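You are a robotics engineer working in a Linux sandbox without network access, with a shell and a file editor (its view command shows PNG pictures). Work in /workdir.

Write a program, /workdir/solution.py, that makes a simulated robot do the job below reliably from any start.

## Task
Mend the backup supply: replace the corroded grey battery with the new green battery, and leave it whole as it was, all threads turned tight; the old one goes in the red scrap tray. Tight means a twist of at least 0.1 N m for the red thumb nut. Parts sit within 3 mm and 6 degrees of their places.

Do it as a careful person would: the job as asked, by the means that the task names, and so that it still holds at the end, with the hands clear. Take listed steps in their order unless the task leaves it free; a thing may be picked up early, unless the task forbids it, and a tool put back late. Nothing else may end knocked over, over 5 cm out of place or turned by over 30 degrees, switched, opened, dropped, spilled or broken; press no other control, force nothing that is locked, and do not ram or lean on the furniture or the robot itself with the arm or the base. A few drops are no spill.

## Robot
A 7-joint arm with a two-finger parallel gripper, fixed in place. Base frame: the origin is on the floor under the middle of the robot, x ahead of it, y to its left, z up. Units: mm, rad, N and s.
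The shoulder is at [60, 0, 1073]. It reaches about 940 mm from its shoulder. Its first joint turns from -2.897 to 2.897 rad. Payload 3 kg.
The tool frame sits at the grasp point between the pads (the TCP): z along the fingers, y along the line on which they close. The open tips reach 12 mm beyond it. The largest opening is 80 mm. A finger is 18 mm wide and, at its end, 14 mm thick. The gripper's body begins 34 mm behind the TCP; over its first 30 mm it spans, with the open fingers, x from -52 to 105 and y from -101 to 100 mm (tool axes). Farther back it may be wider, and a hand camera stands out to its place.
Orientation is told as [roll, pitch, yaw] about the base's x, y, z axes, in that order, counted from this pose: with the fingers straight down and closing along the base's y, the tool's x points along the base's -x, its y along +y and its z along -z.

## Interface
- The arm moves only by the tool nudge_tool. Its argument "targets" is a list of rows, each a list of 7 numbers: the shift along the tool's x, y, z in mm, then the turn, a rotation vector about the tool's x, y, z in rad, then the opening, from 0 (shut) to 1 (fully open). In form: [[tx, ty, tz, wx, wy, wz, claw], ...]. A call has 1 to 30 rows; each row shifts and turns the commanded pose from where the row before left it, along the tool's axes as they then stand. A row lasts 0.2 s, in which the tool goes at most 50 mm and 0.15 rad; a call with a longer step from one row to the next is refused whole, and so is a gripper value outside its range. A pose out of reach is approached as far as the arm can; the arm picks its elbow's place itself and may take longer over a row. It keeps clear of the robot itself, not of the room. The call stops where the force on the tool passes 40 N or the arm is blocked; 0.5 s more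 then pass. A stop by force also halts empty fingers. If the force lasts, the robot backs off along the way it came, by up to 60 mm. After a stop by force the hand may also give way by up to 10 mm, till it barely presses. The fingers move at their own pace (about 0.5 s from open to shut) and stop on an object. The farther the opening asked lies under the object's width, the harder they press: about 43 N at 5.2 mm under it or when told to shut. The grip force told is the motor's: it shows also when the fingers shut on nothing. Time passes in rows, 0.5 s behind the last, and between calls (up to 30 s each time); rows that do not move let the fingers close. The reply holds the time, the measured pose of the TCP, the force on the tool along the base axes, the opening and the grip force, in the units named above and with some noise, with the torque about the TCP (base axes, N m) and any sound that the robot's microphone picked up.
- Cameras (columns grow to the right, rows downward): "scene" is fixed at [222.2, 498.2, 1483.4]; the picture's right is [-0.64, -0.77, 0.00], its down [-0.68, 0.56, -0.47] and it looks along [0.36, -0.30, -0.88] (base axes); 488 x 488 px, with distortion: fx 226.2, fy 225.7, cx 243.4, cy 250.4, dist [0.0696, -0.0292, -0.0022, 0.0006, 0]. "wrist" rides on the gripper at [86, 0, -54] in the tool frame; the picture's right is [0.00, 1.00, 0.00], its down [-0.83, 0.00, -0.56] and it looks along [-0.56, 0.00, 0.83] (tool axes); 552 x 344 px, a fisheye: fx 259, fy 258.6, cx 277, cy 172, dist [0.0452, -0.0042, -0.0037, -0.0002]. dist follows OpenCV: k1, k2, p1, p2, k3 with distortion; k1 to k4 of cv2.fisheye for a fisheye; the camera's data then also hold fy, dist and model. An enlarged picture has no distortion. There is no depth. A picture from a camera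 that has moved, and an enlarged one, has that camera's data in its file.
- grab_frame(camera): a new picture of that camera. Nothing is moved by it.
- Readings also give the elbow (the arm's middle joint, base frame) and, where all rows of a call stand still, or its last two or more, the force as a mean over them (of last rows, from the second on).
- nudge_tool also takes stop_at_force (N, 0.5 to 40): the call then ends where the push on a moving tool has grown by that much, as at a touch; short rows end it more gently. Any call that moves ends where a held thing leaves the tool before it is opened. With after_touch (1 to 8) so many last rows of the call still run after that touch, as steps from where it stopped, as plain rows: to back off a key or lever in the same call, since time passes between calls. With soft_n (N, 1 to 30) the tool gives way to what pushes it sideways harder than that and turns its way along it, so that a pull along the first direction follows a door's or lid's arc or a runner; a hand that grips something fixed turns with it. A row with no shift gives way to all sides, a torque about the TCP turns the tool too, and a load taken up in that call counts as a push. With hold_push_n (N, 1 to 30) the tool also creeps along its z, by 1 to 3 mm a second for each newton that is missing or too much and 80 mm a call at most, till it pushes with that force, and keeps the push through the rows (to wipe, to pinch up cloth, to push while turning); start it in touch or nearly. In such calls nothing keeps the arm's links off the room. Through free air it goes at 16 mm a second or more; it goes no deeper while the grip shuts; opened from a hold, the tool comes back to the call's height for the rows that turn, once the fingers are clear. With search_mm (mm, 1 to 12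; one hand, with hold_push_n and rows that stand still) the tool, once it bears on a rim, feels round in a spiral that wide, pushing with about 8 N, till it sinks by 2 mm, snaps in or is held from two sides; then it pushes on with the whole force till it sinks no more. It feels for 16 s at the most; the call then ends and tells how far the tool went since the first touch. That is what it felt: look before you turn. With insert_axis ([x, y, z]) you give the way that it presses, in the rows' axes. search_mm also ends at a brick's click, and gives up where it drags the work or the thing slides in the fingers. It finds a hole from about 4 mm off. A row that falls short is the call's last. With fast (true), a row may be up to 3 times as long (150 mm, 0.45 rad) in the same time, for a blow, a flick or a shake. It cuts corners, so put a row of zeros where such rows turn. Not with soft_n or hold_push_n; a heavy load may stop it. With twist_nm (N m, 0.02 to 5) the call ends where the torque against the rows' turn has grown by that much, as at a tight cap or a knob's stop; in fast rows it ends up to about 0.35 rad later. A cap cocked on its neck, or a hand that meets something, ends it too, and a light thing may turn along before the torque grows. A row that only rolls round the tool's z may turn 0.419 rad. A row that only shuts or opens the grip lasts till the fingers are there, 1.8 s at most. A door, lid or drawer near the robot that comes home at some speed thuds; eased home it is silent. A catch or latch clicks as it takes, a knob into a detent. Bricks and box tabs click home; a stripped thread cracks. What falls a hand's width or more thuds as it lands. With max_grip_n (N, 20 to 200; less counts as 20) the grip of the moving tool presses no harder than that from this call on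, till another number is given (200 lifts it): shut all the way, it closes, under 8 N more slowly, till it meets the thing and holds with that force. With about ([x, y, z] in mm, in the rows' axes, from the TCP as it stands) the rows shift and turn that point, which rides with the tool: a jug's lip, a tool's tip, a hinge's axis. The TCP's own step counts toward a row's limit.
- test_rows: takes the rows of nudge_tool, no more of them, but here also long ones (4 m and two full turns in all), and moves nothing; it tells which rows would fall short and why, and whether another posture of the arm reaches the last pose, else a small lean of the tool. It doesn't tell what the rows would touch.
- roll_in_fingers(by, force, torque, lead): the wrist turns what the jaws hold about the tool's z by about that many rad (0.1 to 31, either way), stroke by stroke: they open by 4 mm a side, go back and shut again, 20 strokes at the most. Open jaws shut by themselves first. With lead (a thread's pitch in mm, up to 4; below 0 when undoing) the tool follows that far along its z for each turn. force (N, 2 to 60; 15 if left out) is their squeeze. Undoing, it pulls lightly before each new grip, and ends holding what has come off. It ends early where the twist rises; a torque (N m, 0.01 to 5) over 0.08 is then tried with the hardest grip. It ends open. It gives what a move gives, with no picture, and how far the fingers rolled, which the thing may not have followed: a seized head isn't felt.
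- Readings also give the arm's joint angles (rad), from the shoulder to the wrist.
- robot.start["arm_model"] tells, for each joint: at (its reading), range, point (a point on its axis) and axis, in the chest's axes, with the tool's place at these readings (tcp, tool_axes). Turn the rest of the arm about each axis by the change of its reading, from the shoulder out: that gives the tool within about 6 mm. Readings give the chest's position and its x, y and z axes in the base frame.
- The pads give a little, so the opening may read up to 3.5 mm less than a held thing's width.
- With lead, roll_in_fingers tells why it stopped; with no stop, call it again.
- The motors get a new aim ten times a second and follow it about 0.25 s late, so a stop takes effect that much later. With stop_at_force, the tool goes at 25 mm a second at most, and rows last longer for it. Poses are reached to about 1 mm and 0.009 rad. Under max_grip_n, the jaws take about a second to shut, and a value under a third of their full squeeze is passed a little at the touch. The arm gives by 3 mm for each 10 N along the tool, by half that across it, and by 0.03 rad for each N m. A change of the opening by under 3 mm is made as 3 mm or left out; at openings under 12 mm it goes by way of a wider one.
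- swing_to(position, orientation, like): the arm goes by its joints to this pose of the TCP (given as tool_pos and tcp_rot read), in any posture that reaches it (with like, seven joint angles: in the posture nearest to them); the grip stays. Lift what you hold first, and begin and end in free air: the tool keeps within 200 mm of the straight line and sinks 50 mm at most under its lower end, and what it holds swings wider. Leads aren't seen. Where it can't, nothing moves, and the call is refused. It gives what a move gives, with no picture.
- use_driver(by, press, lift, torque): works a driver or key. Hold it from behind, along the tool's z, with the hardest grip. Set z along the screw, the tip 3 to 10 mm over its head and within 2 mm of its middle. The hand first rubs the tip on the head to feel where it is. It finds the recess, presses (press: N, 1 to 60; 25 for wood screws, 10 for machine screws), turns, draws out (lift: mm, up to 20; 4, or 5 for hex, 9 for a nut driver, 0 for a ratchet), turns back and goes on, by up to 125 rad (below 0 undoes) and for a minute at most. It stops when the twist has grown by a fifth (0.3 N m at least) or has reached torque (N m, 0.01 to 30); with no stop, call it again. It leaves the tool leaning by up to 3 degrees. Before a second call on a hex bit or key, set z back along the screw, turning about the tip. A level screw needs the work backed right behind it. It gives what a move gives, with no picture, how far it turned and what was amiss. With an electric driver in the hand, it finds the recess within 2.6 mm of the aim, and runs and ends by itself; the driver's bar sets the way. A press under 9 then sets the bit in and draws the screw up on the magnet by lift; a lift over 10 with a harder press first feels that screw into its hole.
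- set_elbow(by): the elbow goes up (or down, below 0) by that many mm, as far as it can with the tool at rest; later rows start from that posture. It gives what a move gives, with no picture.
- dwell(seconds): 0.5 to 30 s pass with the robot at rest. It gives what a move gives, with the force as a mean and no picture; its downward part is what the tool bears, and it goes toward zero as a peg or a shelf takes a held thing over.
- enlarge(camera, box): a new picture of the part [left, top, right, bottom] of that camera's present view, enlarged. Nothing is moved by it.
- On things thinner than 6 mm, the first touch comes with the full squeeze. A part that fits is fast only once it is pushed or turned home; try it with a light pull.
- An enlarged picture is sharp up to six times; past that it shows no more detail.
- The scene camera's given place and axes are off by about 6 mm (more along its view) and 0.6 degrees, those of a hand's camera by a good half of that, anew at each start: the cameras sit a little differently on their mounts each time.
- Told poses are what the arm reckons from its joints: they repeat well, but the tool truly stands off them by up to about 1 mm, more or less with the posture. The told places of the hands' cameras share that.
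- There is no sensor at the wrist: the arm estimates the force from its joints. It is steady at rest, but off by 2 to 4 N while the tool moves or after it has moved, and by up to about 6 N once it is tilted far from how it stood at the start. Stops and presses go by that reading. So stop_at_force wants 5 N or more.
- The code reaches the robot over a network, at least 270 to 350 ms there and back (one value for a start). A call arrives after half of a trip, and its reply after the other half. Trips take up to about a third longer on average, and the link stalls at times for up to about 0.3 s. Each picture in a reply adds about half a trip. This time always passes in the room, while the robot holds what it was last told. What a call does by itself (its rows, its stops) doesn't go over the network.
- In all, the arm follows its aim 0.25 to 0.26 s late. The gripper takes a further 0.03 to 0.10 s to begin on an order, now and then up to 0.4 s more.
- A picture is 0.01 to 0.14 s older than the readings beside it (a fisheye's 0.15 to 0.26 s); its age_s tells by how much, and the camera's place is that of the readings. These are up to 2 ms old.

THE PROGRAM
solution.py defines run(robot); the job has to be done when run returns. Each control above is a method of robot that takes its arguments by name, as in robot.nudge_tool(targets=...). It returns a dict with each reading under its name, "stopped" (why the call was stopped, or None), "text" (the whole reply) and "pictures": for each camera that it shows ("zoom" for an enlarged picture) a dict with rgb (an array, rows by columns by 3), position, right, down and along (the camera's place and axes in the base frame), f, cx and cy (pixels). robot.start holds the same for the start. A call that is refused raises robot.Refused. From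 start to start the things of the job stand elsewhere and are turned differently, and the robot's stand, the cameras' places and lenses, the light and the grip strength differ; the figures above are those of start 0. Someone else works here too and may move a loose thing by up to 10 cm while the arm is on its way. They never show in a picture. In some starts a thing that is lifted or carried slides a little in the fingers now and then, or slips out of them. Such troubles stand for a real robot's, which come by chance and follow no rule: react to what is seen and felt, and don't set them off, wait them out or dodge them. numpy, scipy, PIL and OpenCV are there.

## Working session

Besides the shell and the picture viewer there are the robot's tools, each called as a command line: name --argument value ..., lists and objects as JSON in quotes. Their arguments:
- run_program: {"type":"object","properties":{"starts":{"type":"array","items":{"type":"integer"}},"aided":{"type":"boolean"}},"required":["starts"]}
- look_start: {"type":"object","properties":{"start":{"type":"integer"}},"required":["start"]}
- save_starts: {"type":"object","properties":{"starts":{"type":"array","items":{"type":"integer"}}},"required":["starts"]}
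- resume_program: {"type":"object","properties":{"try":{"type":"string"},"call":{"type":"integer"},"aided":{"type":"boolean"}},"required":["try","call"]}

Start 0 reads:
t: 0.0
tool_pos: [430.9, 32.1, 1072.5]
tcp_rot: [0.0, 0.0, 0.002]
ft_force: [0.0, 0.0, 0.0]
moment: [-0.02, -0.01, 0.0]
width: 80.0
finger_force: 0.0
joint angles: [0.068, -0.546, 0.017, 2.602, 0.01, 1.086, 0.077]
elbow: [-34.0, -4.9, 1386.0]
chest position: [0.1, 0.0, 1073.1]
chest axes: [[1.0, 0.0, 0.0], [0.0, 1.0, 0.0], [0.0, 0.0, 1.0]]
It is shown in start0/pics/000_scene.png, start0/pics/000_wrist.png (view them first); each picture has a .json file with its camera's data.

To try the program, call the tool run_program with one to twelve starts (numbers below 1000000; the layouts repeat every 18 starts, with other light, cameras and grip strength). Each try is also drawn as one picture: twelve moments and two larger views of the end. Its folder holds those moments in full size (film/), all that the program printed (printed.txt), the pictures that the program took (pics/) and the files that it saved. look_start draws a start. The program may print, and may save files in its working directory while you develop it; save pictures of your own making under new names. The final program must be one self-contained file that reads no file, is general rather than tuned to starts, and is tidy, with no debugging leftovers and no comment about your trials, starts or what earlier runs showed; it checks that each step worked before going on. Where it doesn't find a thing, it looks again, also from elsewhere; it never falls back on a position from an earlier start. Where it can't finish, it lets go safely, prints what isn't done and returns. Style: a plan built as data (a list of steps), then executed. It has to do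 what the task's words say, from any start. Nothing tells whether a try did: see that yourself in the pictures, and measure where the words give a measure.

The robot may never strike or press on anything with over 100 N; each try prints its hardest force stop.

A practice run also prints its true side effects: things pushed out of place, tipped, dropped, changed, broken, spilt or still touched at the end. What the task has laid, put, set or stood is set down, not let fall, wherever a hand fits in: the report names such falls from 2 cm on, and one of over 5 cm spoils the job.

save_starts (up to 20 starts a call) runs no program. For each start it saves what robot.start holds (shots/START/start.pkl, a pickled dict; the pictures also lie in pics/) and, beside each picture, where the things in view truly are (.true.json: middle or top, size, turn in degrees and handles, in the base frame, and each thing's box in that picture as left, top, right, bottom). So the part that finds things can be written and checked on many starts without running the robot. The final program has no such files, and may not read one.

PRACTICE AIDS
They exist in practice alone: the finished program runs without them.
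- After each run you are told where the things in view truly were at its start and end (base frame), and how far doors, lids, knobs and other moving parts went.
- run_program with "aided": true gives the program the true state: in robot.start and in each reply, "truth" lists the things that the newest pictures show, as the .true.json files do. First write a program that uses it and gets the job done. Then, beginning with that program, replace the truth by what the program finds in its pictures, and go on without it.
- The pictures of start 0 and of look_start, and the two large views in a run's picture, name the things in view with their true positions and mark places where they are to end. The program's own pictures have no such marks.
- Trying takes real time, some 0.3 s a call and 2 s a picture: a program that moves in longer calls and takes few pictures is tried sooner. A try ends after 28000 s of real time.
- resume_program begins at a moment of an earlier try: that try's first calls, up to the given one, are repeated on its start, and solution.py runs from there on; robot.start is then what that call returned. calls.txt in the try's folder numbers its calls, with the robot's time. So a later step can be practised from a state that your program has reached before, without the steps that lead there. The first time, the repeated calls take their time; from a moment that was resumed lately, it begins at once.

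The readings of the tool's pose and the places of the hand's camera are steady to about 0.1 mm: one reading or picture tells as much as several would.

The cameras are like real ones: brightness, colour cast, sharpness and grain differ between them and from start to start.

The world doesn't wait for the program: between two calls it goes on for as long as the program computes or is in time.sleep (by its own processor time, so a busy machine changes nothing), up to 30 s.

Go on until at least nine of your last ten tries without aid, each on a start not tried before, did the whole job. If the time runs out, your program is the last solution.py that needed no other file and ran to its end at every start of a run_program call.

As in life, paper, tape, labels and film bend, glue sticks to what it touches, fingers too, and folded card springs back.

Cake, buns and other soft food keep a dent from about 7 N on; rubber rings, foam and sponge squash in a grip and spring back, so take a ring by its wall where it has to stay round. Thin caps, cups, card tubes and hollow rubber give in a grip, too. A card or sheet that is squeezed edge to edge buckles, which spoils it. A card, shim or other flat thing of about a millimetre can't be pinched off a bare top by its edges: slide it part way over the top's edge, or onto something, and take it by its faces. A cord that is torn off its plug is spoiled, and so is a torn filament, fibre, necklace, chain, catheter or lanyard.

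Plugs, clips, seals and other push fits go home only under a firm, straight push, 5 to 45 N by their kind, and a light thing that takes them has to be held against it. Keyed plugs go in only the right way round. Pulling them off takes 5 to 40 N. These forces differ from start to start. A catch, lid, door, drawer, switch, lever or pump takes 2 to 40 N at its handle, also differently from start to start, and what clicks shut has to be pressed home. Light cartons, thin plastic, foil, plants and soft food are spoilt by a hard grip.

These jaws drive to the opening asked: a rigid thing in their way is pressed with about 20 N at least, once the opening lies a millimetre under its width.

```bash
cd /workdir; ls -laR . | head -50; cat start0/pics/*.json; nproc; free -g; python3 -c "import cv2, scipy, numpy, sys; print(cv2.__version__, scipy.__version__, numpy.__version__, sys.version)"
```

```text
.:
total 16
drwxr-xr-x  4 agent agent 4096 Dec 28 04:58 .
drwxr-xr-x 22 root  root  4096 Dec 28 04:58 ..
drwxr-xr-x  2 agent agent 4096 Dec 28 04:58 pics
drwxr-xr-x  3 agent agent 4096 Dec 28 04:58 start0

./pics:
total 8
drwxr-xr-x 2 agent agent 4096 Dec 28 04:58 .
drwxr-xr-x 4 agent agent 4096 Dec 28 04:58 ..

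./start0:
total 12
drwxr-xr-x 3 agent agent 4096 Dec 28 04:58 .
drwxr-xr-x 4 agent agent 4096 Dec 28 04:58 ..
drwxr-xr-x 2 agent agent 4096 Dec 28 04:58 pics

./start0/pics:
total 632
drwxr-xr-x 2 agent agent   4096 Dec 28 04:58 .
drwxr-xr-x 3 agent agent   4096 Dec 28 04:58 ..
-rw-r--r-- 1 agent agent    276 Jan  1  1970 000_scene.json
-rw-r--r-- 1 agent agent 323760 Jan  1  1970 000_scene.png
-rw-r--r-- 1 agent agent    270 Jan  1  1970 000_wrist.json
-rw-r--r-- 1 agent agent 301890 Jan  1  1970 000_wrist.png
{"position": [222.2, 498.2, 1483.4], "right": [-0.6399, -0.7684, 0.0], "down": [-0.6763, 0.5632, -0.4749], "along": [0.3649, -0.3039, -0.8801], "f": 226.2, "cx": 243.4, "cy": 250.4, "fy": 225.7, "dist": [0.0696, -0.0292, -0.0022, 0.0006, 0], "model": "radial", "age_s": 0.113}{"position": [344.9, 32.2, 1126.0], "right": [-0.0015, 1.0, 0.0005], "down": [0.8275, 0.0009, 0.5614], "along": [0.5614, 0.0013, -0.8275], "f": 259.0, "cx": 277.0, "cy": 172.0, "fy": 258.6, "dist": [0.0452, -0.0042, -0.0037, -0.0002], "model": "fisheye", "age_s": 0.236}2
               total        used        free      shared  buff/cache   available
Mem:               3           0           3           0           0           3
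Swap:              0           0           0
4.12.0 1.16.1 2.3.5 3.13.15 (main, Aug  5 2026, 12:25:43) [GCC 15.3.0]
```

View /workdir/start0/pics/000_scene.png

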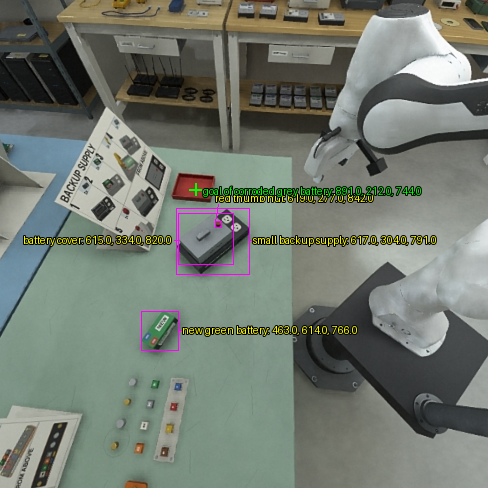

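View /workdir/start0/pics/000_wrist.png

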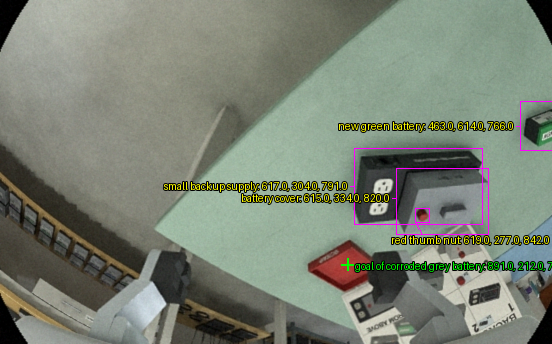

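save_starts --starts '[0,1,2,3,4,5,6,7,8,9,10,11,12,13,14,15,16,17]'

```text
shots/0: start.pkl, pics/000_scene.true.json, pics/000_wrist.true.json
shots/1: start.pkl, pics/000_scene.true.json, pics/000_wrist.true.json
shots/2: start.pkl, pics/000_scene.true.json, pics/000_wrist.true.json
shots/3: start.pkl, pics/000_scene.true.json, pics/000_wrist.true.json
shots/4: start.pkl, pics/000_scene.true.json, pics/000_wrist.true.json
shots/5: start.pkl, pics/000_scene.true.json, pics/000_wrist.true.json
shots/6: start.pkl, pics/000_scene.true.json, pics/000_wrist.true.json
shots/7: start.pkl, pics/000_scene.true.json, pics/000_wrist.true.json
shots/8: start.pkl, pics/000_scene.true.json, pics/000_wrist.true.json
shots/9: start.pkl, pics/000_scene.true.json, pics/000_wrist.true.json
shots/10: start.pkl, pics/000_scene.true.json, pics/000_wrist.true.json
shots/11: start.pkl, pics/000_scene.true.json, pics/000_wrist.true.json
shots/12: start.pkl, pics/000_scene.true.json, pics/000_wrist.true.json
shots/13: start.pkl, pics/000_scene.true.json, pics/000_wrist.true.json
shots/14: start.pkl, pics/000_scene.true.json, pics/000_wrist.true.json
shots/15: start.pkl, pics/000_scene.true.json, pics/000_wrist.true.json
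shots/16: start.pkl, pics/000_scene.true.json, pics/000_wrist.true.json
shots/17: start.pkl, pics/000_scene.true.json, pics/000_wrist.true.json
```

look_start --start 1

```text
t: 0.0
tool_pos: [195.9, 335.9, 1097.3]
tcp_rot: [0.0, 0.0, -0.002]
ft_force: [0.0, 0.0, -0.1]
moment: [0.0, 0.0, 0.0]
width: 79.9
finger_force: 0.1
joint angles: [1.175, -0.602, 0.01, 2.58, 0.007, 1.164, 1.182]
elbow: [15.9, -102.1, 1379.9]
chest position: [0.2, -0.1, 1073.0]
chest axes: [[1.0, 0.0, 0.0], [0.0, 1.0, 0.0], [0.0, 0.0, 1.0]]
pictures: runs/002_start1/pics/000_scene.png, runs/002_start1/pics/000_wrist.png
```

```bash
cd /workdir; cat shots/0/pics/000_scene.true.json; echo; cat shots/0/pics/000_wrist.true.json; echo; python3 -c "
import pickle
s=pickle.load(open('shots/0/start.pkl','rb'))
for k,v in s.items():
    if k=='pictures':
        for c,p in v.items(): print(c,{a:(b if a!='rgb' else b.shape) for a,b in p.items()})
    else: print(k,repr(v))
"; ls shots/0/pics
```

```text
{"time_s": 0.0, "things": [{"name": "small backup supply", "centre": [617.0, 304.0, 791.0], "size": [240.0, 125.0, 103.0], "yaw": -85.0, "tilt": 0, "foot_top_z": [740.0, 843.0], "box": [176, 208, 249, 274]}, {"name": "new green battery", "centre": [463.0, 614.0, 766.0], "size": [97.0, 43.0, 52.0], "yaw": -69.0, "tilt": 0, "foot_top_z": [740.0, 792.0], "box": [141, 311, 178, 350]}, {"name": "battery cover", "centre": [615.0, 334.0, 820.0], "size": [150.0, 102.0, 65.0], "yaw": -85.0, "tilt": 0, "foot_top_z": [788.0, 853.0], "box": [178, 213, 233, 264]}, {"name": "red thumb nut", "centre": [619.0, 277.0, 842.0], "size": [18.0, 18.0, 15.0], "yaw": -85.0, "tilt": 0, "foot_top_z": [835.0, 850.0], "box": [215, 221, 221, 227]}, {"name": "red scrap tray", "top": [891.0, 212.0, 744.0], "size": [120.0, 150.0], "yaw":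 135.0}]}
{"time_s": 0.0, "things": [{"name": "small backup supply", "centre": [617.0, 304.0, 791.0], "size": [240.0, 125.0, 103.0], "yaw": -85.0, "tilt": 0, "foot_top_z": [740.0, 843.0], "box": [354, 148, 482, 224]}, {"name": "new green battery", "centre": [463.0, 614.0, 766.0], "size": [97.0, 43.0, 52.0], "yaw": -69.0, "tilt": 0, "foot_top_z": [740.0, 792.0], "box": [520, 101, 569, 150]}, {"name": "battery cover", "centre": [615.0, 334.0, 820.0], "size": [150.0, 102.0, 65.0], "yaw": -85.0, "tilt": 0, "foot_top_z": [788.0, 853.0], "box": [396, 168, 488, 234]}, {"name": "red thumb nut", "centre": [619.0, 277.0, 842.0], "size": [18.0, 18.0, 15.0], "yaw": -85.0, "tilt": 0, "foot_top_z": [835.0, 850.0], "box": [415, 208, 429, 222]}, {"name": "red scrap tray", "top": [891.0, 212.0, 744.0], "size": [120.0, 150.0], "yaw": 135.0}]}
stopped None
text 't: 0.0\ntool_pos: [430.9, 32.1, 1072.5]\ntcp_rot: [0.0, 0.0, 0.002]\nft_force: [0.0, 0.0, 0.0]\nmoment: [-0.02, -0.01, 0.0]\nwidth: 80.0\nfinger_force: 0.0\njoint angles: [0.068, -0.546, 0.017, 2.602, 0.01, 1.086, 0.077]\nelbow: [-34.0, -4.9, 1386.0]\nchest position: [0.1, 0.0, 1073.1]\nchest axes: [[1.0, 0.0, 0.0], [0.0, 1.0, 0.0], [0.0, 0.0, 1.0]]'
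t 0.0
tool_pos [430.9, 32.1, 1072.5]
tcp_rot [0.0, 0.0, 0.002]
ft_force [0.0, 0.0, 0.0]
moment [-0.02, -0.01, 0.0]
width 80.0
finger_force 0.0
joint angles [0.068, -0.546, 0.017, 2.602, 0.01, 1.086, 0.077]
elbow [-34.0, -4.9, 1386.0]
chest position [0.1, 0.0, 1073.1]
chest axes [[1.0, 0.0, 0.0], [0.0, 1.0, 0.0], [0.0, 0.0, 1.0]]
scene {'position': array([ 222.2,  498.2, 1483.4]), 'right': array([-0.6399, -0.7684,  0.    ]), 'down': array([-0.6763,  0.5632, -0.4749]), 'along': array([ 0.3649, -0.3039, -0.8801]), 'f': 226.2, 'cx': 243.4, 'cy': 250.4, 'fy': 225.7, 'dist': array([ 0.0696, -0.0292, -0.0022,  0.0006,  0.    ]), 'model': 'radial', 'age_s': 0.113, 'rgb': (488, 488, 3)}
wrist {'position': array([ 344.9,   32.2, 1126. ]), 'right': array([-1.5e-03,  1.0e+00,  5.0e-04]), 'down': array([0.8275, 0.0009, 0.5614]), 'along': array([ 0.5614,  0.0013, -0.8275]), 'f': 259.0, 'cx': 277.0, 'cy': 172.0, 'fy': 258.6, 'dist': array([ 0.0452, -0.0042, -0.0037, -0.0002]), 'model': 'fisheye', 'age_s': 0.236, 'rgb': (344, 552, 3)}
arm_model {'at': [0.06737, -0.54646, 0.01745, 2.60246, 0.01065, 1.08612, 0.07627], 'range': [[-2.86234, 2.86234], [-1.72788, 1.72788], [-2.86234, 2.86234], [0.10472, 3.03687], [-2.86234, 2.86234], [-0.57596, 3.12414], [-3.64774, 2.07694]], 'point': [[60.0, 0.0, 0.0], [60.0, 0.0, 0.0], [-103.8, -11.0, 270.0], [-33.6, -4.9, 312.9], [343.3, 25.3, 206.7], [343.3, 25.3, 206.7], [431.0, 32.1, 99.6]], 'axis': [[0.0, 0.0, 1.0], [-0.0673, 0.9977, 0.0], [-0.5184, -0.035, 0.8544], [-0.0822, 0.9966, -0.0091], [0.8819, 0.0685, -0.4665], [-0.0773, 0.997, 0.0003], [-0.0007, 0.0002, -1.0]], 'slides': [False, False, False, False, False, False, False], 'tcp': [430.9, 32.1, -0.4], 'tool_axes': [[-1.0, -0.0011, 0.0007], [-0.0011, 1.0, 0.0002], [-0.0007, 0.0002, -1.0]]}
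000_scene.json
000_scene.png
000_scene.true.json
000_wrist.json
000_wrist.png
000_wrist.true.json
```

View /workdir/runs/002_start1/pics/000_scene.png

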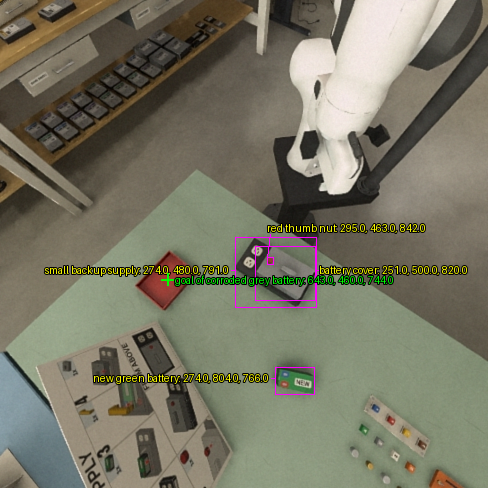

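```bash
cd /workdir; python3 -c "
import pickle, json, numpy as np
from PIL import Image
ims=[];ws=[]
for i in range(18):
    s=pickle.load(open(f'shots/{i}/start.pkl','rb'))
    t=json.load(open(f'shots/{i}/pics/000_scene.true.json'))
    print(i,'tool',s['tool_pos'],s['tcp_rot'],'chest',s['chest position'],'cam',s['pictures']['scene']['position'],s['pictures']['scene']['f'],s['pictures']['scene']['rgb'].shape, s['pictures']['wrist']['f'],s['pictures']['wrist']['rgb'].shape, s['pictures']['wrist']['model'])
    for th in t['things']:
        print('    ',th['name'],th.get('centre',th.get('top')),th['size'],th['yaw'])
    ims.append(s['pictures']['scene']['rgb']);ws.append(s['pictures']['wrist']['rgb'])
for k in range(2):
    Image.fromarray(np.vstack([np.hstack(ims[9*k+3*r:9*k+3*r+3]) for r in range(3)])).save(f'pics/scenes{k}.png')
    Image.fromarray(np.vstack([np.hstack(ws[9*k+3*r:9*k+3*r+3]) for r in range(3)])).save(f'pics/wrists{k}.png')
"
```

```text
0 tool [430.9, 32.1, 1072.5] [0.0, 0.0, 0.002] chest [0.1, 0.0, 1073.1] cam [ 222.2  498.2 1483.4] 226.2 (488, 488, 3) 259.0 (344, 552, 3) fisheye
     small backup supply [617.0, 304.0, 791.0] [240.0, 125.0, 103.0] -85.0
     new green battery [463.0, 614.0, 766.0] [97.0, 43.0, 52.0] -69.0
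     battery cover [615.0, 334.0, 820.0] [150.0, 102.0, 65.0] -85.0
     red thumb nut [619.0, 277.0, 842.0] [18.0, 18.0, 15.0] -85.0
     red scrap tray [891.0, 212.0, 744.0] [120.0, 150.0] 135.0
1 tool [195.9, 335.9, 1097.3] [0.0, 0.0, -0.002] chest [0.2, -0.1, 1073.0] cam [ 399.8  648.  1483. ] 213.6 (488, 488, 3) 259.0 (344, 552, 3) fisheye
     small backup supply [274.0, 480.0, 791.0] [240.0, 125.0, 103.0] -40.0
     new green battery [274.0, 804.0, 766.0] [97.0, 43.0, 52.0] 163.0
     battery cover [251.0, 500.0, 820.0] [150.0, 102.0, 65.0] -40.0
     red thumb nut [295.0, 463.0, 842.0] [18.0, 18.0, 15.0] -40.0
     red scrap tray [643.0, 460.0, 744.0] [120.0, 150.0] 135.0
2 tool [506.7, 63.8, 1045.9] [0.001, 0.0, 0.0] chest [0.0, -0.0, 1073.1] cam [ 220.7  647.2 1483.5] 220.8 (488, 488, 3) 259.0 (344, 552, 3) fisheye
     small backup supply [513.0, 428.0, 791.0] [240.0, 125.0, 103.0] -33.0
     new green battery [460.0, 721.0, 766.0] [97.0, 43.0, 52.0] -32.0
     battery cover [487.0, 444.0, 820.0] [150.0, 102.0, 65.0] -33.0
     red thumb nut [535.0, 413.0, 842.0] [18.0, 18.0, 15.0] -33.0
     red scrap tray [785.0, 247.0, 744.0] [120.0, 150.0] 135.0
     red scrap tray [785.0, 247.0, 752.0] [130.0, 160.0, 25.0] -45.0
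3 tool [308.2, -282.6, 1081.6] [-0.002, -0.002, 0.003] chest [-0.2, 0.0, 1072.8] cam [ 399.3  644.8 1326.6] 245.1 (488, 488, 3) 259.0 (344, 552, 3) fisheye
     small backup supply [437.0, -154.0, 791.0] [240.0, 125.0, 103.0] -97.0
     new green battery [608.0, 51.0, 766.0] [97.0, 43.0, 52.0] -54.0
     battery cover [440.0, -124.0, 820.0] [150.0, 102.0, 65.0] -97.0
     red thumb nut [433.0, -180.0, 842.0] [18.0, 18.0, 15.0] -97.0
     red scrap tray [622.0, -307.0, 744.0] [120.0, 150.0] 18.0
4 tool [479.7, 72.9, 1019.9] [0.0, -0.002, 0.0] chest [-0.2, -0.1, 1072.9] cam [ 402.2  646.4 1324.5] 211.6 (488, 488, 3) 259.0 (344, 552, 3) fisheye
     small backup supply [469.0, 354.0, 791.0] [240.0, 125.0, 103.0] -54.0
     new green battery [578.0, 532.0, 766.0] [97.0, 43.0, 52.0] -64.0
     battery cover [451.0, 378.0, 820.0] [150.0, 102.0, 65.0] -54.0
     red thumb nut [485.0, 332.0, 842.0] [18.0, 18.0, 15.0] -54.0
     red scrap tray [750.0, 283.0, 744.0] [120.0, 150.0] 135.0
     red scrap tray [750.0, 283.0, 752.0] [130.0, 160.0, 25.0] -45.0
5 tool [439.1, 207.3, 1020.5] [0.0, 0.0, 0.002] chest [-0.0, 0.1, 1073.0] cam [ 223.2  498.1 1324.2] 244.1 (488, 488, 3) 259.0 (344, 552, 3) fisheye
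     small backup supply [564.0, 380.0, 791.0] [240.0, 125.0, 103.0] -46.0
     new green battery [633.0, 548.0, 766.0] [97.0, 43.0, 52.0] 176.0
     battery cover [543.0, 401.0, 820.0] [150.0, 102.0, 65.0] -46.0
     red thumb nut [583.0, 360.0, 842.0] [18.0, 18.0, 15.0] -46.0
     red scrap tray [891.0, 283.0, 744.0] [120.0, 150.0] 135.0
6 tool [440.4, -203.9, 1007.7] [0.0, 0.0, 0.0] chest [-0.1, -0.1, 1072.9] cam [ 223.2  645.3 1327.2] 222.3 (488, 488, 3) 259.0 (344, 552, 3) fisheye
     small backup supply [494.0, -168.0, 791.0] [240.0, 125.0, 103.0] -94.0
     new green battery [702.0, 63.0, 766.0] [97.0, 43.0, 52.0] 132.0
     battery cover [497.0, -138.0, 820.0] [150.0, 102.0, 65.0] -94.0
     red thumb nut [492.0, -195.0, 842.0] [18.0, 18.0, 15.0] -94.0
     red scrap tray [680.0, -430.0, 744.0] [120.0, 150.0] 90.0
     red scrap tray [680.0, -430.0, 752.0] [130.0, 160.0, 25.0] -90.0
7 tool [427.2, 135.7, 1029.7] [-0.002, 0.0, 0.0] chest [-0.2, 0.1, 1073.0] cam [ 400.4 -497.3 1483.4] 210.3 (488, 488, 3) 259.0 (344, 552, 3) fisheye
     small backup supply [504.0, -148.0, 791.0] [240.0, 125.0, 103.0] -82.0
     new green battery [709.0, 119.0, 766.0] [97.0, 43.0, 52.0] 89.0
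     battery cover [500.0, -118.0, 820.0] [150.0, 102.0, 65.0] -82.0
     red thumb nut [508.0, -174.0, 842.0] [18.0, 18.0, 15.0] -82.0
     red scrap tray [630.0, -430.0, 744.0] [120.0, 150.0] 90.0
     blue key switch [530.0, 295.0, 752.0] [16.0, 16.0, 15.0] -90.0
     red key switch [530.0, 340.0, 752.0] [16.0, 16.0, 15.0] -90.0
     green play keycap [595.0, 295.0, 745.0] [18.0, 18.0, 10.0] -90.0
     yellow key switch [530.0, 385.0, 752.0] [16.0, 16.0, 15.0] -90.0
     grey skip keycap [595.0, 340.0, 745.0] [18.0, 18.0, 10.0] -90.0
     plain silver knob [655.0, 295.0, 748.0] [18.0, 18.0, 16.0] -90.0
     white back keycap [595.0, 385.0, 745.0] [18.0, 18.0, 10.0] -90.0
     gold thumb nut [655.0, 340.0, 747.0] [14.0, 14.0, 15.0] -90.0
     brown key switch [530.0, 430.0, 752.0] [16.0, 16.0, 15.0] -90.0
     plain silver knob [655.0, 385.0, 748.0] [18.0, 18.0, 16.0] -90.0
     orange pause keycap [595.0, 430.0, 745.0] [18.0, 18.0, 10.0] -90.0
8 tool [484.6, 243.9, 1029.5] [0.0, 0.0, 0.0] chest [0.2, 0.1, 1073.0] cam [  51.7  646.4 1324.3] 210.7 (488, 488, 3) 259.0 (344, 552, 3) fisheye
     small backup supply [554.0, -141.0, 791.0] [240.0, 125.0, 103.0] -109.0
     new green battery [558.0, 97.0, 766.0] [97.0, 43.0, 52.0] 149.0
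     battery cover [563.0, -113.0, 820.0] [150.0, 102.0, 65.0] -109.0
     red thumb nut [545.0, -167.0, 842.0] [18.0, 18.0, 15.0] -109.0
     red scrap tray [630.0, -430.0, 744.0] [120.0, 150.0] 90.0
     blue key switch [530.0, 295.0, 752.0] [16.0, 16.0, 15.0] -90.0
     red key switch [530.0, 340.0, 752.0] [16.0, 16.0, 15.0] -90.0
     green play keycap [595.0, 295.0, 745.0] [18.0, 18.0, 10.0] -90.0
     yellow key switch [530.0, 385.0, 752.0] [16.0, 16.0, 15.0] -90.0
     grey skip keycap [595.0, 340.0, 745.0] [18.0, 18.0, 10.0] -90.0
     plain silver knob [655.0, 295.0, 748.0] [18.0, 18.0, 16.0] -90.0
     white back keycap [595.0, 385.0, 745.0] [18.0, 18.0, 10.0] -90.0
     brown key switch [530.0, 430.0, 752.0] [16.0, 16.0, 15.0] -90.0
     gold thumb nut [655.0, 340.0, 747.0] [14.0, 14.0, 15.0] -90.0
     orange pause keycap [595.0, 430.0, 745.0] [18.0, 18.0, 10.0] -90.0
     plain silver knob [655.0, 385.0, 748.0] [18.0, 18.0, 16.0] -90.0
9 tool [-83.4, 478.2, 1085.4] [0.002, 0.002, 0.0] chest [0.2, 0.0, 1073.2] cam [ 398.   647.9 1483.5] 219.3 (488, 488, 3) 259.0 (344, 552, 3) fisheye
     small backup supply [158.0, 471.0, 791.0] [240.0, 125.0, 103.0] 6.0
     new green battery [224.0, 693.0, 766.0] [97.0, 43.0, 52.0] 24.0
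     battery cover [128.0, 467.0, 820.0] [150.0, 102.0, 65.0] 6.0
     red thumb nut [185.0, 474.0, 842.0] [18.0, 18.0, 15.0] 6.0
     red scrap tray [380.0, 680.0, 744.0] [120.0, 150.0] 180.0
     blue key switch [-345.0, 580.0, 752.0] [16.0, 16.0, 15.0] 0.0
10 tool [515.2, -83.9, 1096.4] [0.002, 0.001, 0.0] chest [0.1, -0.1, 1072.9] cam [ 402.5  646.9 1324.2] 210.6 (488, 488, 3) 259.0 (344, 552, 3) fisheye
     small backup supply [628.0, 329.0, 791.0] [240.0, 125.0, 103.0] -37.0
     new green battery [526.0, 552.0, 766.0] [97.0, 43.0, 52.0] 100.0
     battery cover [604.0, 347.0, 820.0] [150.0, 102.0, 65.0] -37.0
     red thumb nut [649.0, 312.0, 842.0] [18.0, 18.0, 15.0] -37.0
     red scrap tray [856.0, 247.0, 744.0] [120.0, 150.0] 135.0
11 tool [48.5, 541.8, 1077.7] [0.002, 0.0, 0.002] chest [0.0, 0.1, 1073.1] cam [ 220.3  647.3 1483.3] 213.8 (488, 488, 3) 259.0 (344, 552, 3) fisheye
     small backup supply [458.0, 455.0, 791.0] [240.0, 125.0, 103.0] -75.0
     new green battery [464.0, 687.0, 766.0] [97.0, 43.0, 52.0] 122.0
     battery cover [450.0, 484.0, 820.0] [150.0, 102.0, 65.0] -75.0
     red thumb nut [465.0, 429.0, 842.0] [18.0, 18.0, 15.0] -75.0
     red scrap tray [785.0, 318.0, 744.0] [120.0, 150.0] 135.0
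     blue key switch [202.0, 760.0, 752.0] [16.0, 16.0, 15.0] -45.0
     red key switch [170.0, 792.0, 752.0] [16.0, 16.0, 15.0] -45.0
     yellow key switch [138.0, 824.0, 752.0] [16.0, 16.0, 15.0] -45.0
12 tool [379.4, 411.4, 1022.9] [0.0, 0.0, 0.0] chest [-0.0, -0.1, 1073.1] cam [ 400.7  647.3 1483.4] 214.1 (488, 488, 3) 259.0 (344, 552, 3) fisheye
     small backup supply [523.0, 295.0, 791.0] [240.0, 125.0, 103.0] -42.0
     new green battery [533.0, 557.0, 766.0] [97.0, 43.0, 52.0] 86.0
     battery cover [500.0, 315.0, 820.0] [150.0, 102.0, 65.0] -42.0
     red thumb nut [543.0, 277.0, 842.0] [18.0, 18.0, 15.0] -42.0
     red scrap tray [785.0, 318.0, 744.0] [120.0, 150.0] 135.0
13 tool [395.0, 281.6, 1020.5] [0.0, 0.0, 0.0] chest [0.0, 0.1, 1073.2] cam [ 400.  -495.9 1324.9] 211.3 (488, 488, 3) 259.0 (344, 552, 3) fisheye
     small backup supply [514.0, 21.0, 791.0] [240.0, 125.0, 103.0] -139.0
     new green battery [712.0, 186.0, 766.0] [97.0, 43.0, 52.0] -106.0
     battery cover [537.0, 41.0, 820.0] [150.0, 102.0, 65.0] -139.0
     red thumb nut [494.0, 4.0, 842.0] [18.0, 18.0, 15.0] -139.0
     red scrap tray [585.0, -242.0, 744.0] [120.0, 150.0] -93.0
     blue key switch [580.0, 345.0, 752.0] [16.0, 16.0, 15.0] -90.0
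     red key switch [580.0, 390.0, 752.0] [16.0, 16.0, 15.0] -90.0
     yellow key switch [580.0, 435.0, 752.0] [16.0, 16.0, 15.0] -90.0
     green play keycap [645.0, 345.0, 745.0] [18.0, 18.0, 10.0] -90.0
     brown key switch [580.0, 480.0, 752.0] [16.0, 16.0, 15.0] -90.0
     grey skip keycap [645.0, 390.0, 745.0] [18.0, 18.0, 10.0] -90.0
     white back keycap [645.0, 435.0, 745.0] [18.0, 18.0, 10.0] -90.0
     plain silver knob [705.0, 345.0, 748.0] [18.0, 18.0, 16.0] -90.0
     orange pause keycap [645.0, 480.0, 745.0] [18.0, 18.0, 10.0] -90.0
     gold thumb nut [705.0, 390.0, 747.0] [14.0, 14.0, 15.0] -90.0
     plain silver knob [705.0, 435.0, 748.0] [18.0, 18.0, 16.0] -90.0
14 tool [390.7, 37.0, 1101.9] [-0.002, 0.0, 0.002] chest [-0.1, 0.1, 1073.0] cam [ 402.4 -497.4 1483.9] 210.8 (488, 488, 3) 259.0 (344, 552, 3) fisheye
     small backup supply [510.0, -106.0, 791.0] [240.0, 125.0, 103.0] -133.0
     new green battery [661.0, 143.0, 766.0] [97.0, 43.0, 52.0] 106.0
     battery cover [530.0, -84.0, 820.0] [150.0, 102.0, 65.0] -133.0
     red thumb nut [491.0, -125.0, 842.0] [18.0, 18.0, 15.0] -133.0
     red scrap tray [680.0, -380.0, 744.0] [120.0, 150.0] 90.0
15 tool [-67.0, -405.9, 1016.6] [0.0, 0.0, 0.0] chest [0.1, -0.1, 1073.2] cam [ 399.  -648.5 1483. ] 212.5 (488, 488, 3) 259.0 (344, 552, 3) fisheye
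     small backup supply [378.0, -550.0, 791.0] [240.0, 125.0, 103.0] -135.0
     new green battery [537.0, -339.0, 766.0] [97.0, 43.0, 52.0] 16.0
     battery cover [399.0, -529.0, 820.0] [150.0, 102.0, 65.0] -135.0
     red thumb nut [359.0, -569.0, 842.0] [18.0, 18.0, 15.0] -135.0
     red scrap tray [247.0, -714.0, 744.0] [120.0, 150.0] 45.0
16 tool [341.8, 408.8, 1101.5] [0.0, 0.0, 0.0] chest [0.1, -0.0, 1073.1] cam [ 223.6  647.5 1324.7] 217.8 (488, 488, 3) 259.0 (344, 552, 3) fisheye
     small backup supply [616.0, 493.0, 791.0] [240.0, 125.0, 103.0] -23.0
     new green battery [505.0, 661.0, 766.0] [97.0, 43.0, 52.0] 30.0
     battery cover [589.0, 505.0, 820.0] [150.0, 102.0, 65.0] -23.0
     red thumb nut [641.0, 482.0, 842.0] [18.0, 18.0, 15.0] -23.0
     red scrap tray [820.0, 354.0, 744.0] [120.0, 150.0] 135.0
17 tool [401.3, 117.7, 1049.0] [0.0, 0.0, 0.0] chest [0.1, -0.1, 1073.1] cam [ 401.8 -497.2 1484.3] 221.3 (488, 488, 3) 259.0 (344, 552, 3) fisheye
     small backup supply [503.0, 34.0, 791.0] [240.0, 125.0, 103.0] -81.0
     new green battery [703.0, 202.0, 766.0] [97.0, 43.0, 52.0] 161.0
     battery cover [498.0, 64.0, 820.0] [150.0, 102.0, 65.0] -81.0
     red thumb nut [507.0, 8.0, 842.0] [18.0, 18.0, 15.0] -81.0
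     red scrap tray [625.0, -213.0, 744.0] [120.0, 150.0] 127.0
     blue key switch [580.0, 395.0, 752.0] [16.0, 16.0, 15.0] -90.0
```

View /workdir/pics/scenes0.png

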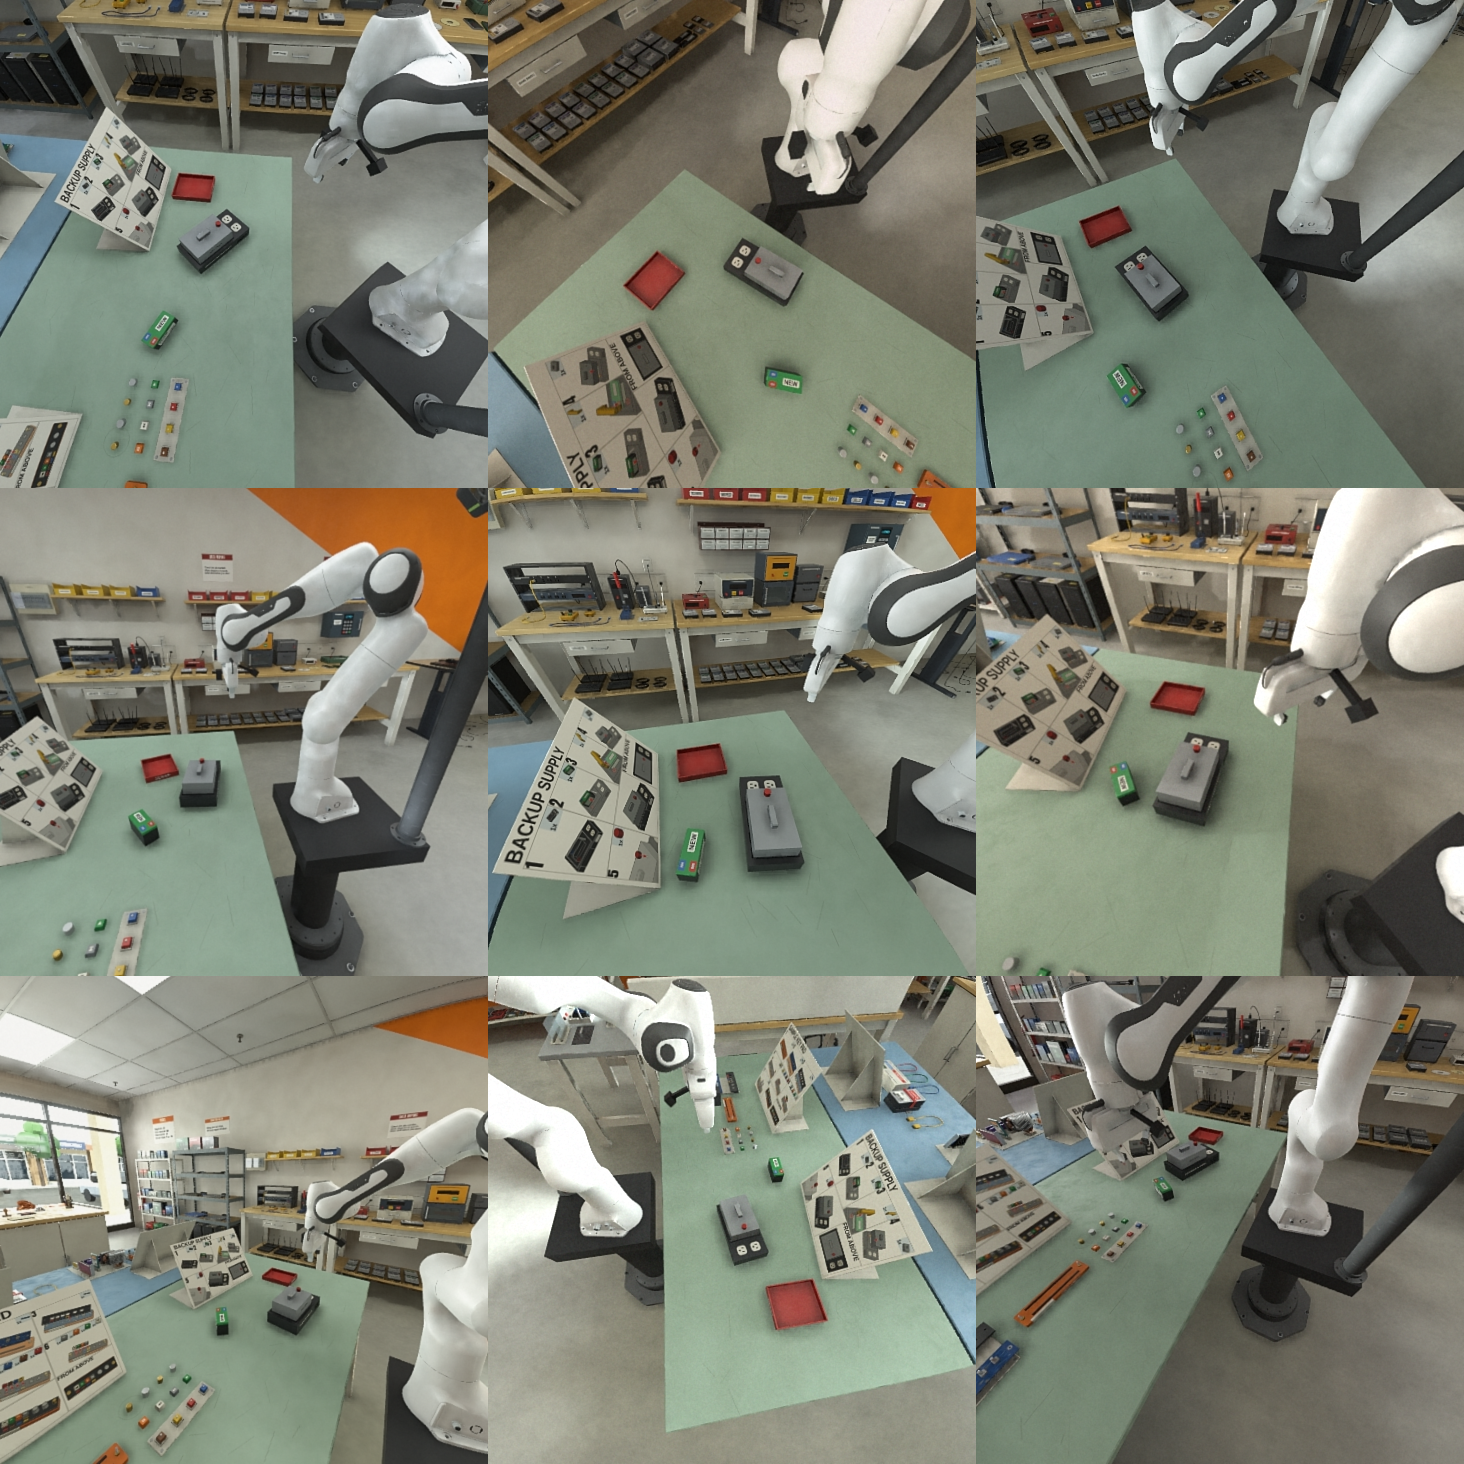

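View /workdir/pics/scenes1.png

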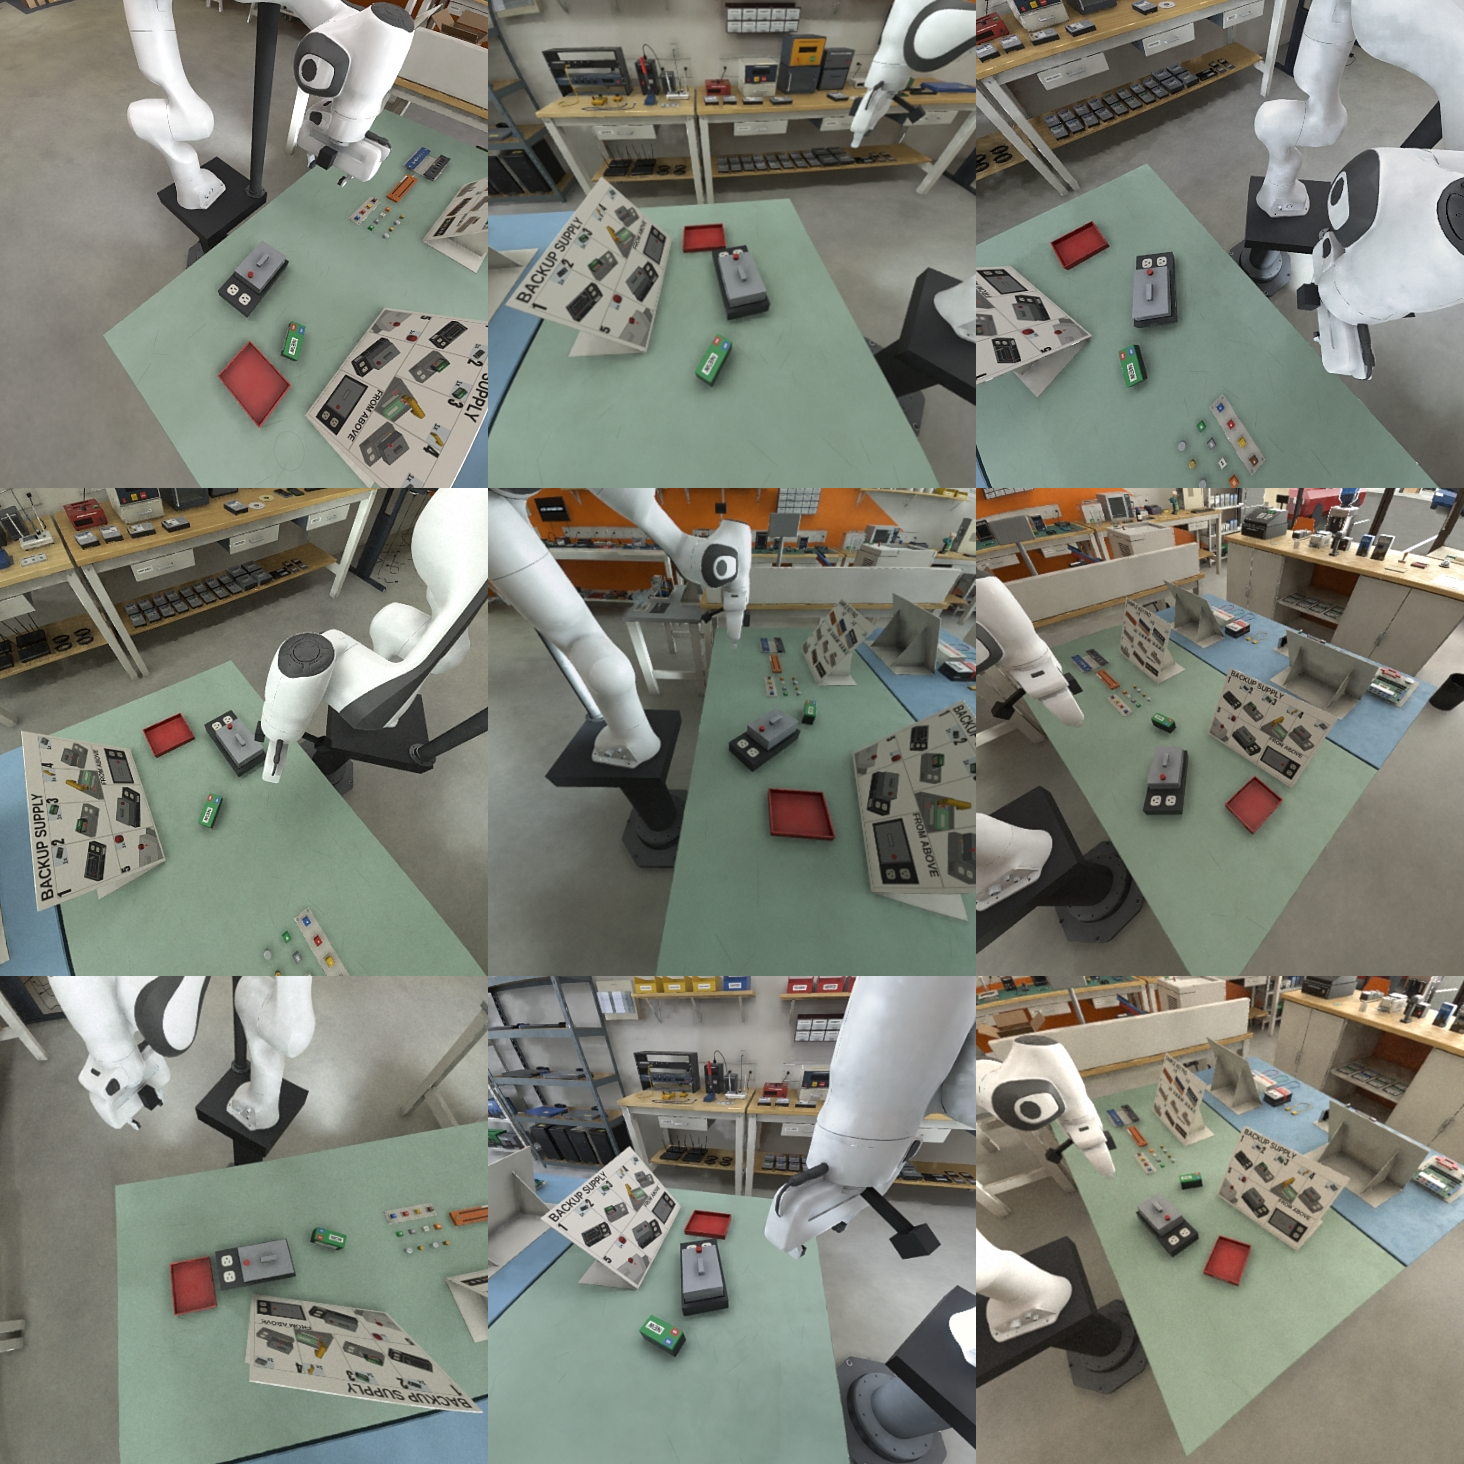

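```bash
mkdir -p /workdir/dev; cd /workdir; cat > dev/base.py <<'EOF'
import numpy as np, cv2, pickle
from scipy.spatial.transform import Rotation as Rot
R0 = np.diag([-1.0, 1.0, -1.0])
def rot_of(rpy): return Rot.from_euler('xyz', rpy).as_matrix() @ R0
def down(yaw, pitch=0.0): return Rot.from_euler('z', yaw).as_matrix() @ Rot.from_euler('y', pitch).as_matrix() @ R0
class Arm:
    def __init__(s, robot):
        s.r = robot; s.last = robot.start; s.claw = min(1.0, robot.start['width']/80); s.n = 0
    @property
    def p(s): return np.array(s.last['tool_pos'], float)
    @property
    def R(s): return rot_of(s.last['tcp_rot'])
    def rows(s, p, R, step=40., turn=0.12):
        p0, Ra = s.p, s.R
        rv = Rot.from_matrix(Ra.T @ R).as_rotvec()
        n = int(max(1, np.ceil(np.linalg.norm(p-p0)/step), np.ceil(np.linalg.norm(rv)/turn)))
        out = []
        for i in range(n):
            Ri = Ra @ Rot.from_rotvec(rv*i/n).as_matrix()
            out.append(list(Ri.T @ (p-p0)/n) + list(rv/n) + [s.claw])
        return [[float(x) for x in r] for r in out]
    def go(s, p, R=None, step=40., turn=0.12, **kw):
        R = s.R if R is None else R
        rows = s.rows(np.array(p, float), R, step, turn)
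        for i in range(0, len(rows), 30):
            s.last = s.r.nudge_tool(targets=rows[i:i+30], **kw)
            if s.last['stopped']: print('stopped', s.last['stopped']); break
        return s.last
    def grip(s, mm, **kw):
        s.claw = mm/80
        s.last = s.r.nudge_tool(targets=[[0,0,0,0,0,0,s.claw]], **kw); return s.last
    def keep(s, name, pic):
        pickle.dump(pic, open(name+'.pkl','wb')); cv2.imwrite(name+'.png', pic['rgb'][...,::-1])
    def snap(s, name, cam='wrist'):
        r = s.r.grab_frame(camera=cam); s.keep(name, r['pictures'][cam]); return r
    def zoom(s, name, box, cam='wrist'):
        r = s.r.enlarge(camera=cam, box=box); s.keep(name, r['pictures']['zoom']); return r
def thing(reply, name):
    t = reply['truth']
    t = t['things'] if isinstance(t, dict) else t
    for x in t:
        if x['name'] == name: return x
EOF
cat dev/base.py > solution.py; cat >> solution.py <<'EOF'
def run(robot):
    a = Arm(robot)
    print(robot.start['truth'])
    r = a.zoom('card_scene', [0, 200, 200, 420], 'scene')
    print({k:(v if k!='rgb' else v.shape) for k,v in r['pictures']['zoom'].items()}); print(r['text'])
    r = a.go([560, 470, 1020], down(np.radians(45), -0.45))
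    print(r['text'], r.keys(), r.get('pictures',{}).keys())
    a.snap('card_w')
    r = a.zoom('card_z1', [150, 40, 400, 260])
    print({k:(v if k!='rgb' else v.shape) for k,v in r['pictures']['zoom'].items()})
    r = a.go([470, 360, 950], down(np.radians(36), 0.0))
    a.snap('sup_w')
    r = a.zoom('sup_z', [150, 20, 400, 240])
    r = a.go([578, 532, 880], down(np.radians(26), 0.0))
    a.snap('bat_w')
    r = a.zoom('bat_z', [200, 50, 360, 200])
EOF
```

```text
(no output)
```

run_program --starts '[4]' --aided true

```text
start 4: the program ran to its end; ended at 12 s after 10 calls; force stops 0; side effects: none; picture: runs/003_start4/film.png
truly, at the start (base frame, mm): small backup supply middle [469.0, 354.0, 791.0], turned -54.0 degrees; new green battery middle [578.0, 532.0, 766.0], turned -64.0 degrees; battery cover middle [451.0, 378.0, 820.0], turned -54.0 degrees; red thumb nut middle [485.0, 332.0, 842.0], turned -54.0 degrees; red scrap tray top [750.0, 283.0, 744.0], turned 135.0 degrees; red scrap tray middle [750.0, 283.0, 752.0], turned -45.0 degrees
truly, at the end (base frame, mm): small backup supply middle [469.0, 354.0, 791.0], turned -54.0 degrees; new green battery middle [578.0, 532.0, 766.0], turned -64.0 degrees; battery cover middle [451.0, 378.0, 820.0], turned -54.0 degrees; red scrap tray top [750.0, 283.0, 744.0], turned 135.0 degrees; leaflet middle [819.0, 546.0, 873.0], turned -42.0 degrees; red scrap tray middle [750.0, 283.0, 752.0], turned -45.0 degrees
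[{'name': 'small backup supply', 'centre': [469.0, 354.0, 791.0], 'size': [240.0, 125.0, 103.0], 'yaw': -54.0, 'tilt': 0, 'foot_top_z': [740.0, 843.0]}, {'name': 'new green battery', 'centre': [578.0, 532.0, 766.0], 'size': [97.0, 43.0, 52.0], 'yaw': -64.0, 'tilt': 0, 'foot_top_z': [740.0, 792.0]}, {'name': 'battery cover', 'centre': [451.0, 378.0, 820.0], 'size': [150.0, 102.0, 65.0], 'yaw': -54.0, 'tilt': 0, 'foot_top_z': [788.0, 853.0]}, {'name': 'red thumb nut', 'centre': [485.0, 332.0, 842.0], 'size': [18.0, 18.0, 15.0], 'yaw': -54.0, 'tilt': 0, 'foot_top_z': [835.0, 850.0]}, {'name': 'red scrap tray', 'top': [750.0, 283.0, 744.0], 'size': [120.0, 150.0], 'yaw': 135.0}, {'name': 'red scrap tray', 'centre': [750.0, 283.0, 752.0], 'size': [130.0, 160.0, 25.0], 'yaw': -45.0, 'tilt': 0, 'foot_top_z': [740.0, 765.0]}]
{'position': array([ 402.2,  646.4, 1324.5]), 'right': array([-0.8487, -0.5288,  0.    ]), 'down': array([-0.3668,  0.5887, -0.7203]), 'along': array([ 0.3809, -0.6113, -0.6937]), 'f': 475.4, 'cx': 559.0, 'cy': 112.4, 'age_s': 0.021, 'rgb': (488, 488, 3)}
2.25 times; it has an f, cx and cy of its own
t: 4.2
tool_pos: [561.0, 468.8, 1020.4]
tcp_rot: [0.003, -0.447, 0.784]
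ft_force: [1.5, -2.0, -0.1]
moment: [0.12, 0.2, 0.0]
width: 80.0
finger_force: 0.1
joint angles: [0.483, 0.302, 0.276, 1.974, -0.131, 0.433, 0.051]
elbow: [200.1, 99.1, 1351.0]
joints allow a turn about the tool's z of: [2.793, -4.189]
chest position: [-0.2, -0.0, 1072.9]
chest axes: [[1.0, 0.0, 0.0], [0.0, 1.0, -0.0001], [0.0, 0.0001, 1.0]] dict_keys(['stopped', 'text', 't', 'tool_pos', 'tcp_rot', 'ft_force', 'moment', 'width', 'finger_force', 'joint angles', 'elbow', "joints allow a turn about the tool's z of", 'chest position', 'chest axes', 'truth', 'pictures']) dict_keys([])
{'position': array([ 488.5,  397. , 1030.5]), 'right': array([-0.7076,  0.7066,  0.003 ]), 'down': array([0.3575, 0.3544, 0.864 ]), 'along': array([ 0.6095,  0.6124, -0.5034]), 'f': 488.2, 'cx': 280.9, 'cy': 329.3, 'age_s': 0.213, 'rgb': (552, 552, 3)}
```

```bash
cd /workdir; ls -R runs/003_start4; cat runs/003_start4/calls.txt
```

```text
runs/003_start4:
bat_w.pkl
bat_w.png
bat_z.pkl
bat_z.png
calls.txt
card_scene.pkl
card_scene.png
card_w.pkl
card_w.png
card_z1.pkl
card_z1.png
film
film.png
pics
printed.txt
solution.py
sup_w.pkl
sup_w.png
sup_z.pkl
sup_z.png

runs/003_start4/film:
00_0s.png
01_0s.png
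02_5s.png
03_5s.png
04_5s.png
05_5s.png
06_11s.png
07_11s.png
08_11s.png
09_11s.png
10_12s.png
11_12s.png

runs/003_start4/pics:
000_scene.json
000_scene.png
000_wrist.json
000_wrist.png
001_zoom.json
001_zoom.png
003_wrist.json
003_wrist.png
004_zoom.json
004_zoom.png
007_wrist.json
007_wrist.png
008_zoom.json
008_zoom.png
011_wrist.json
011_wrist.png
012_zoom.json
012_zoom.png
1 0.2 s enlarge
2 4.2 s nudge_tool
3 4.5 s grab_frame
4 5.1 s enlarge
5 7.7 s nudge_tool
6 8.0 s grab_frame
7 8.6 s enlarge
8 10.8 s nudge_tool
9 11.1 s grab_frame
10 11.7 s enlarge
```

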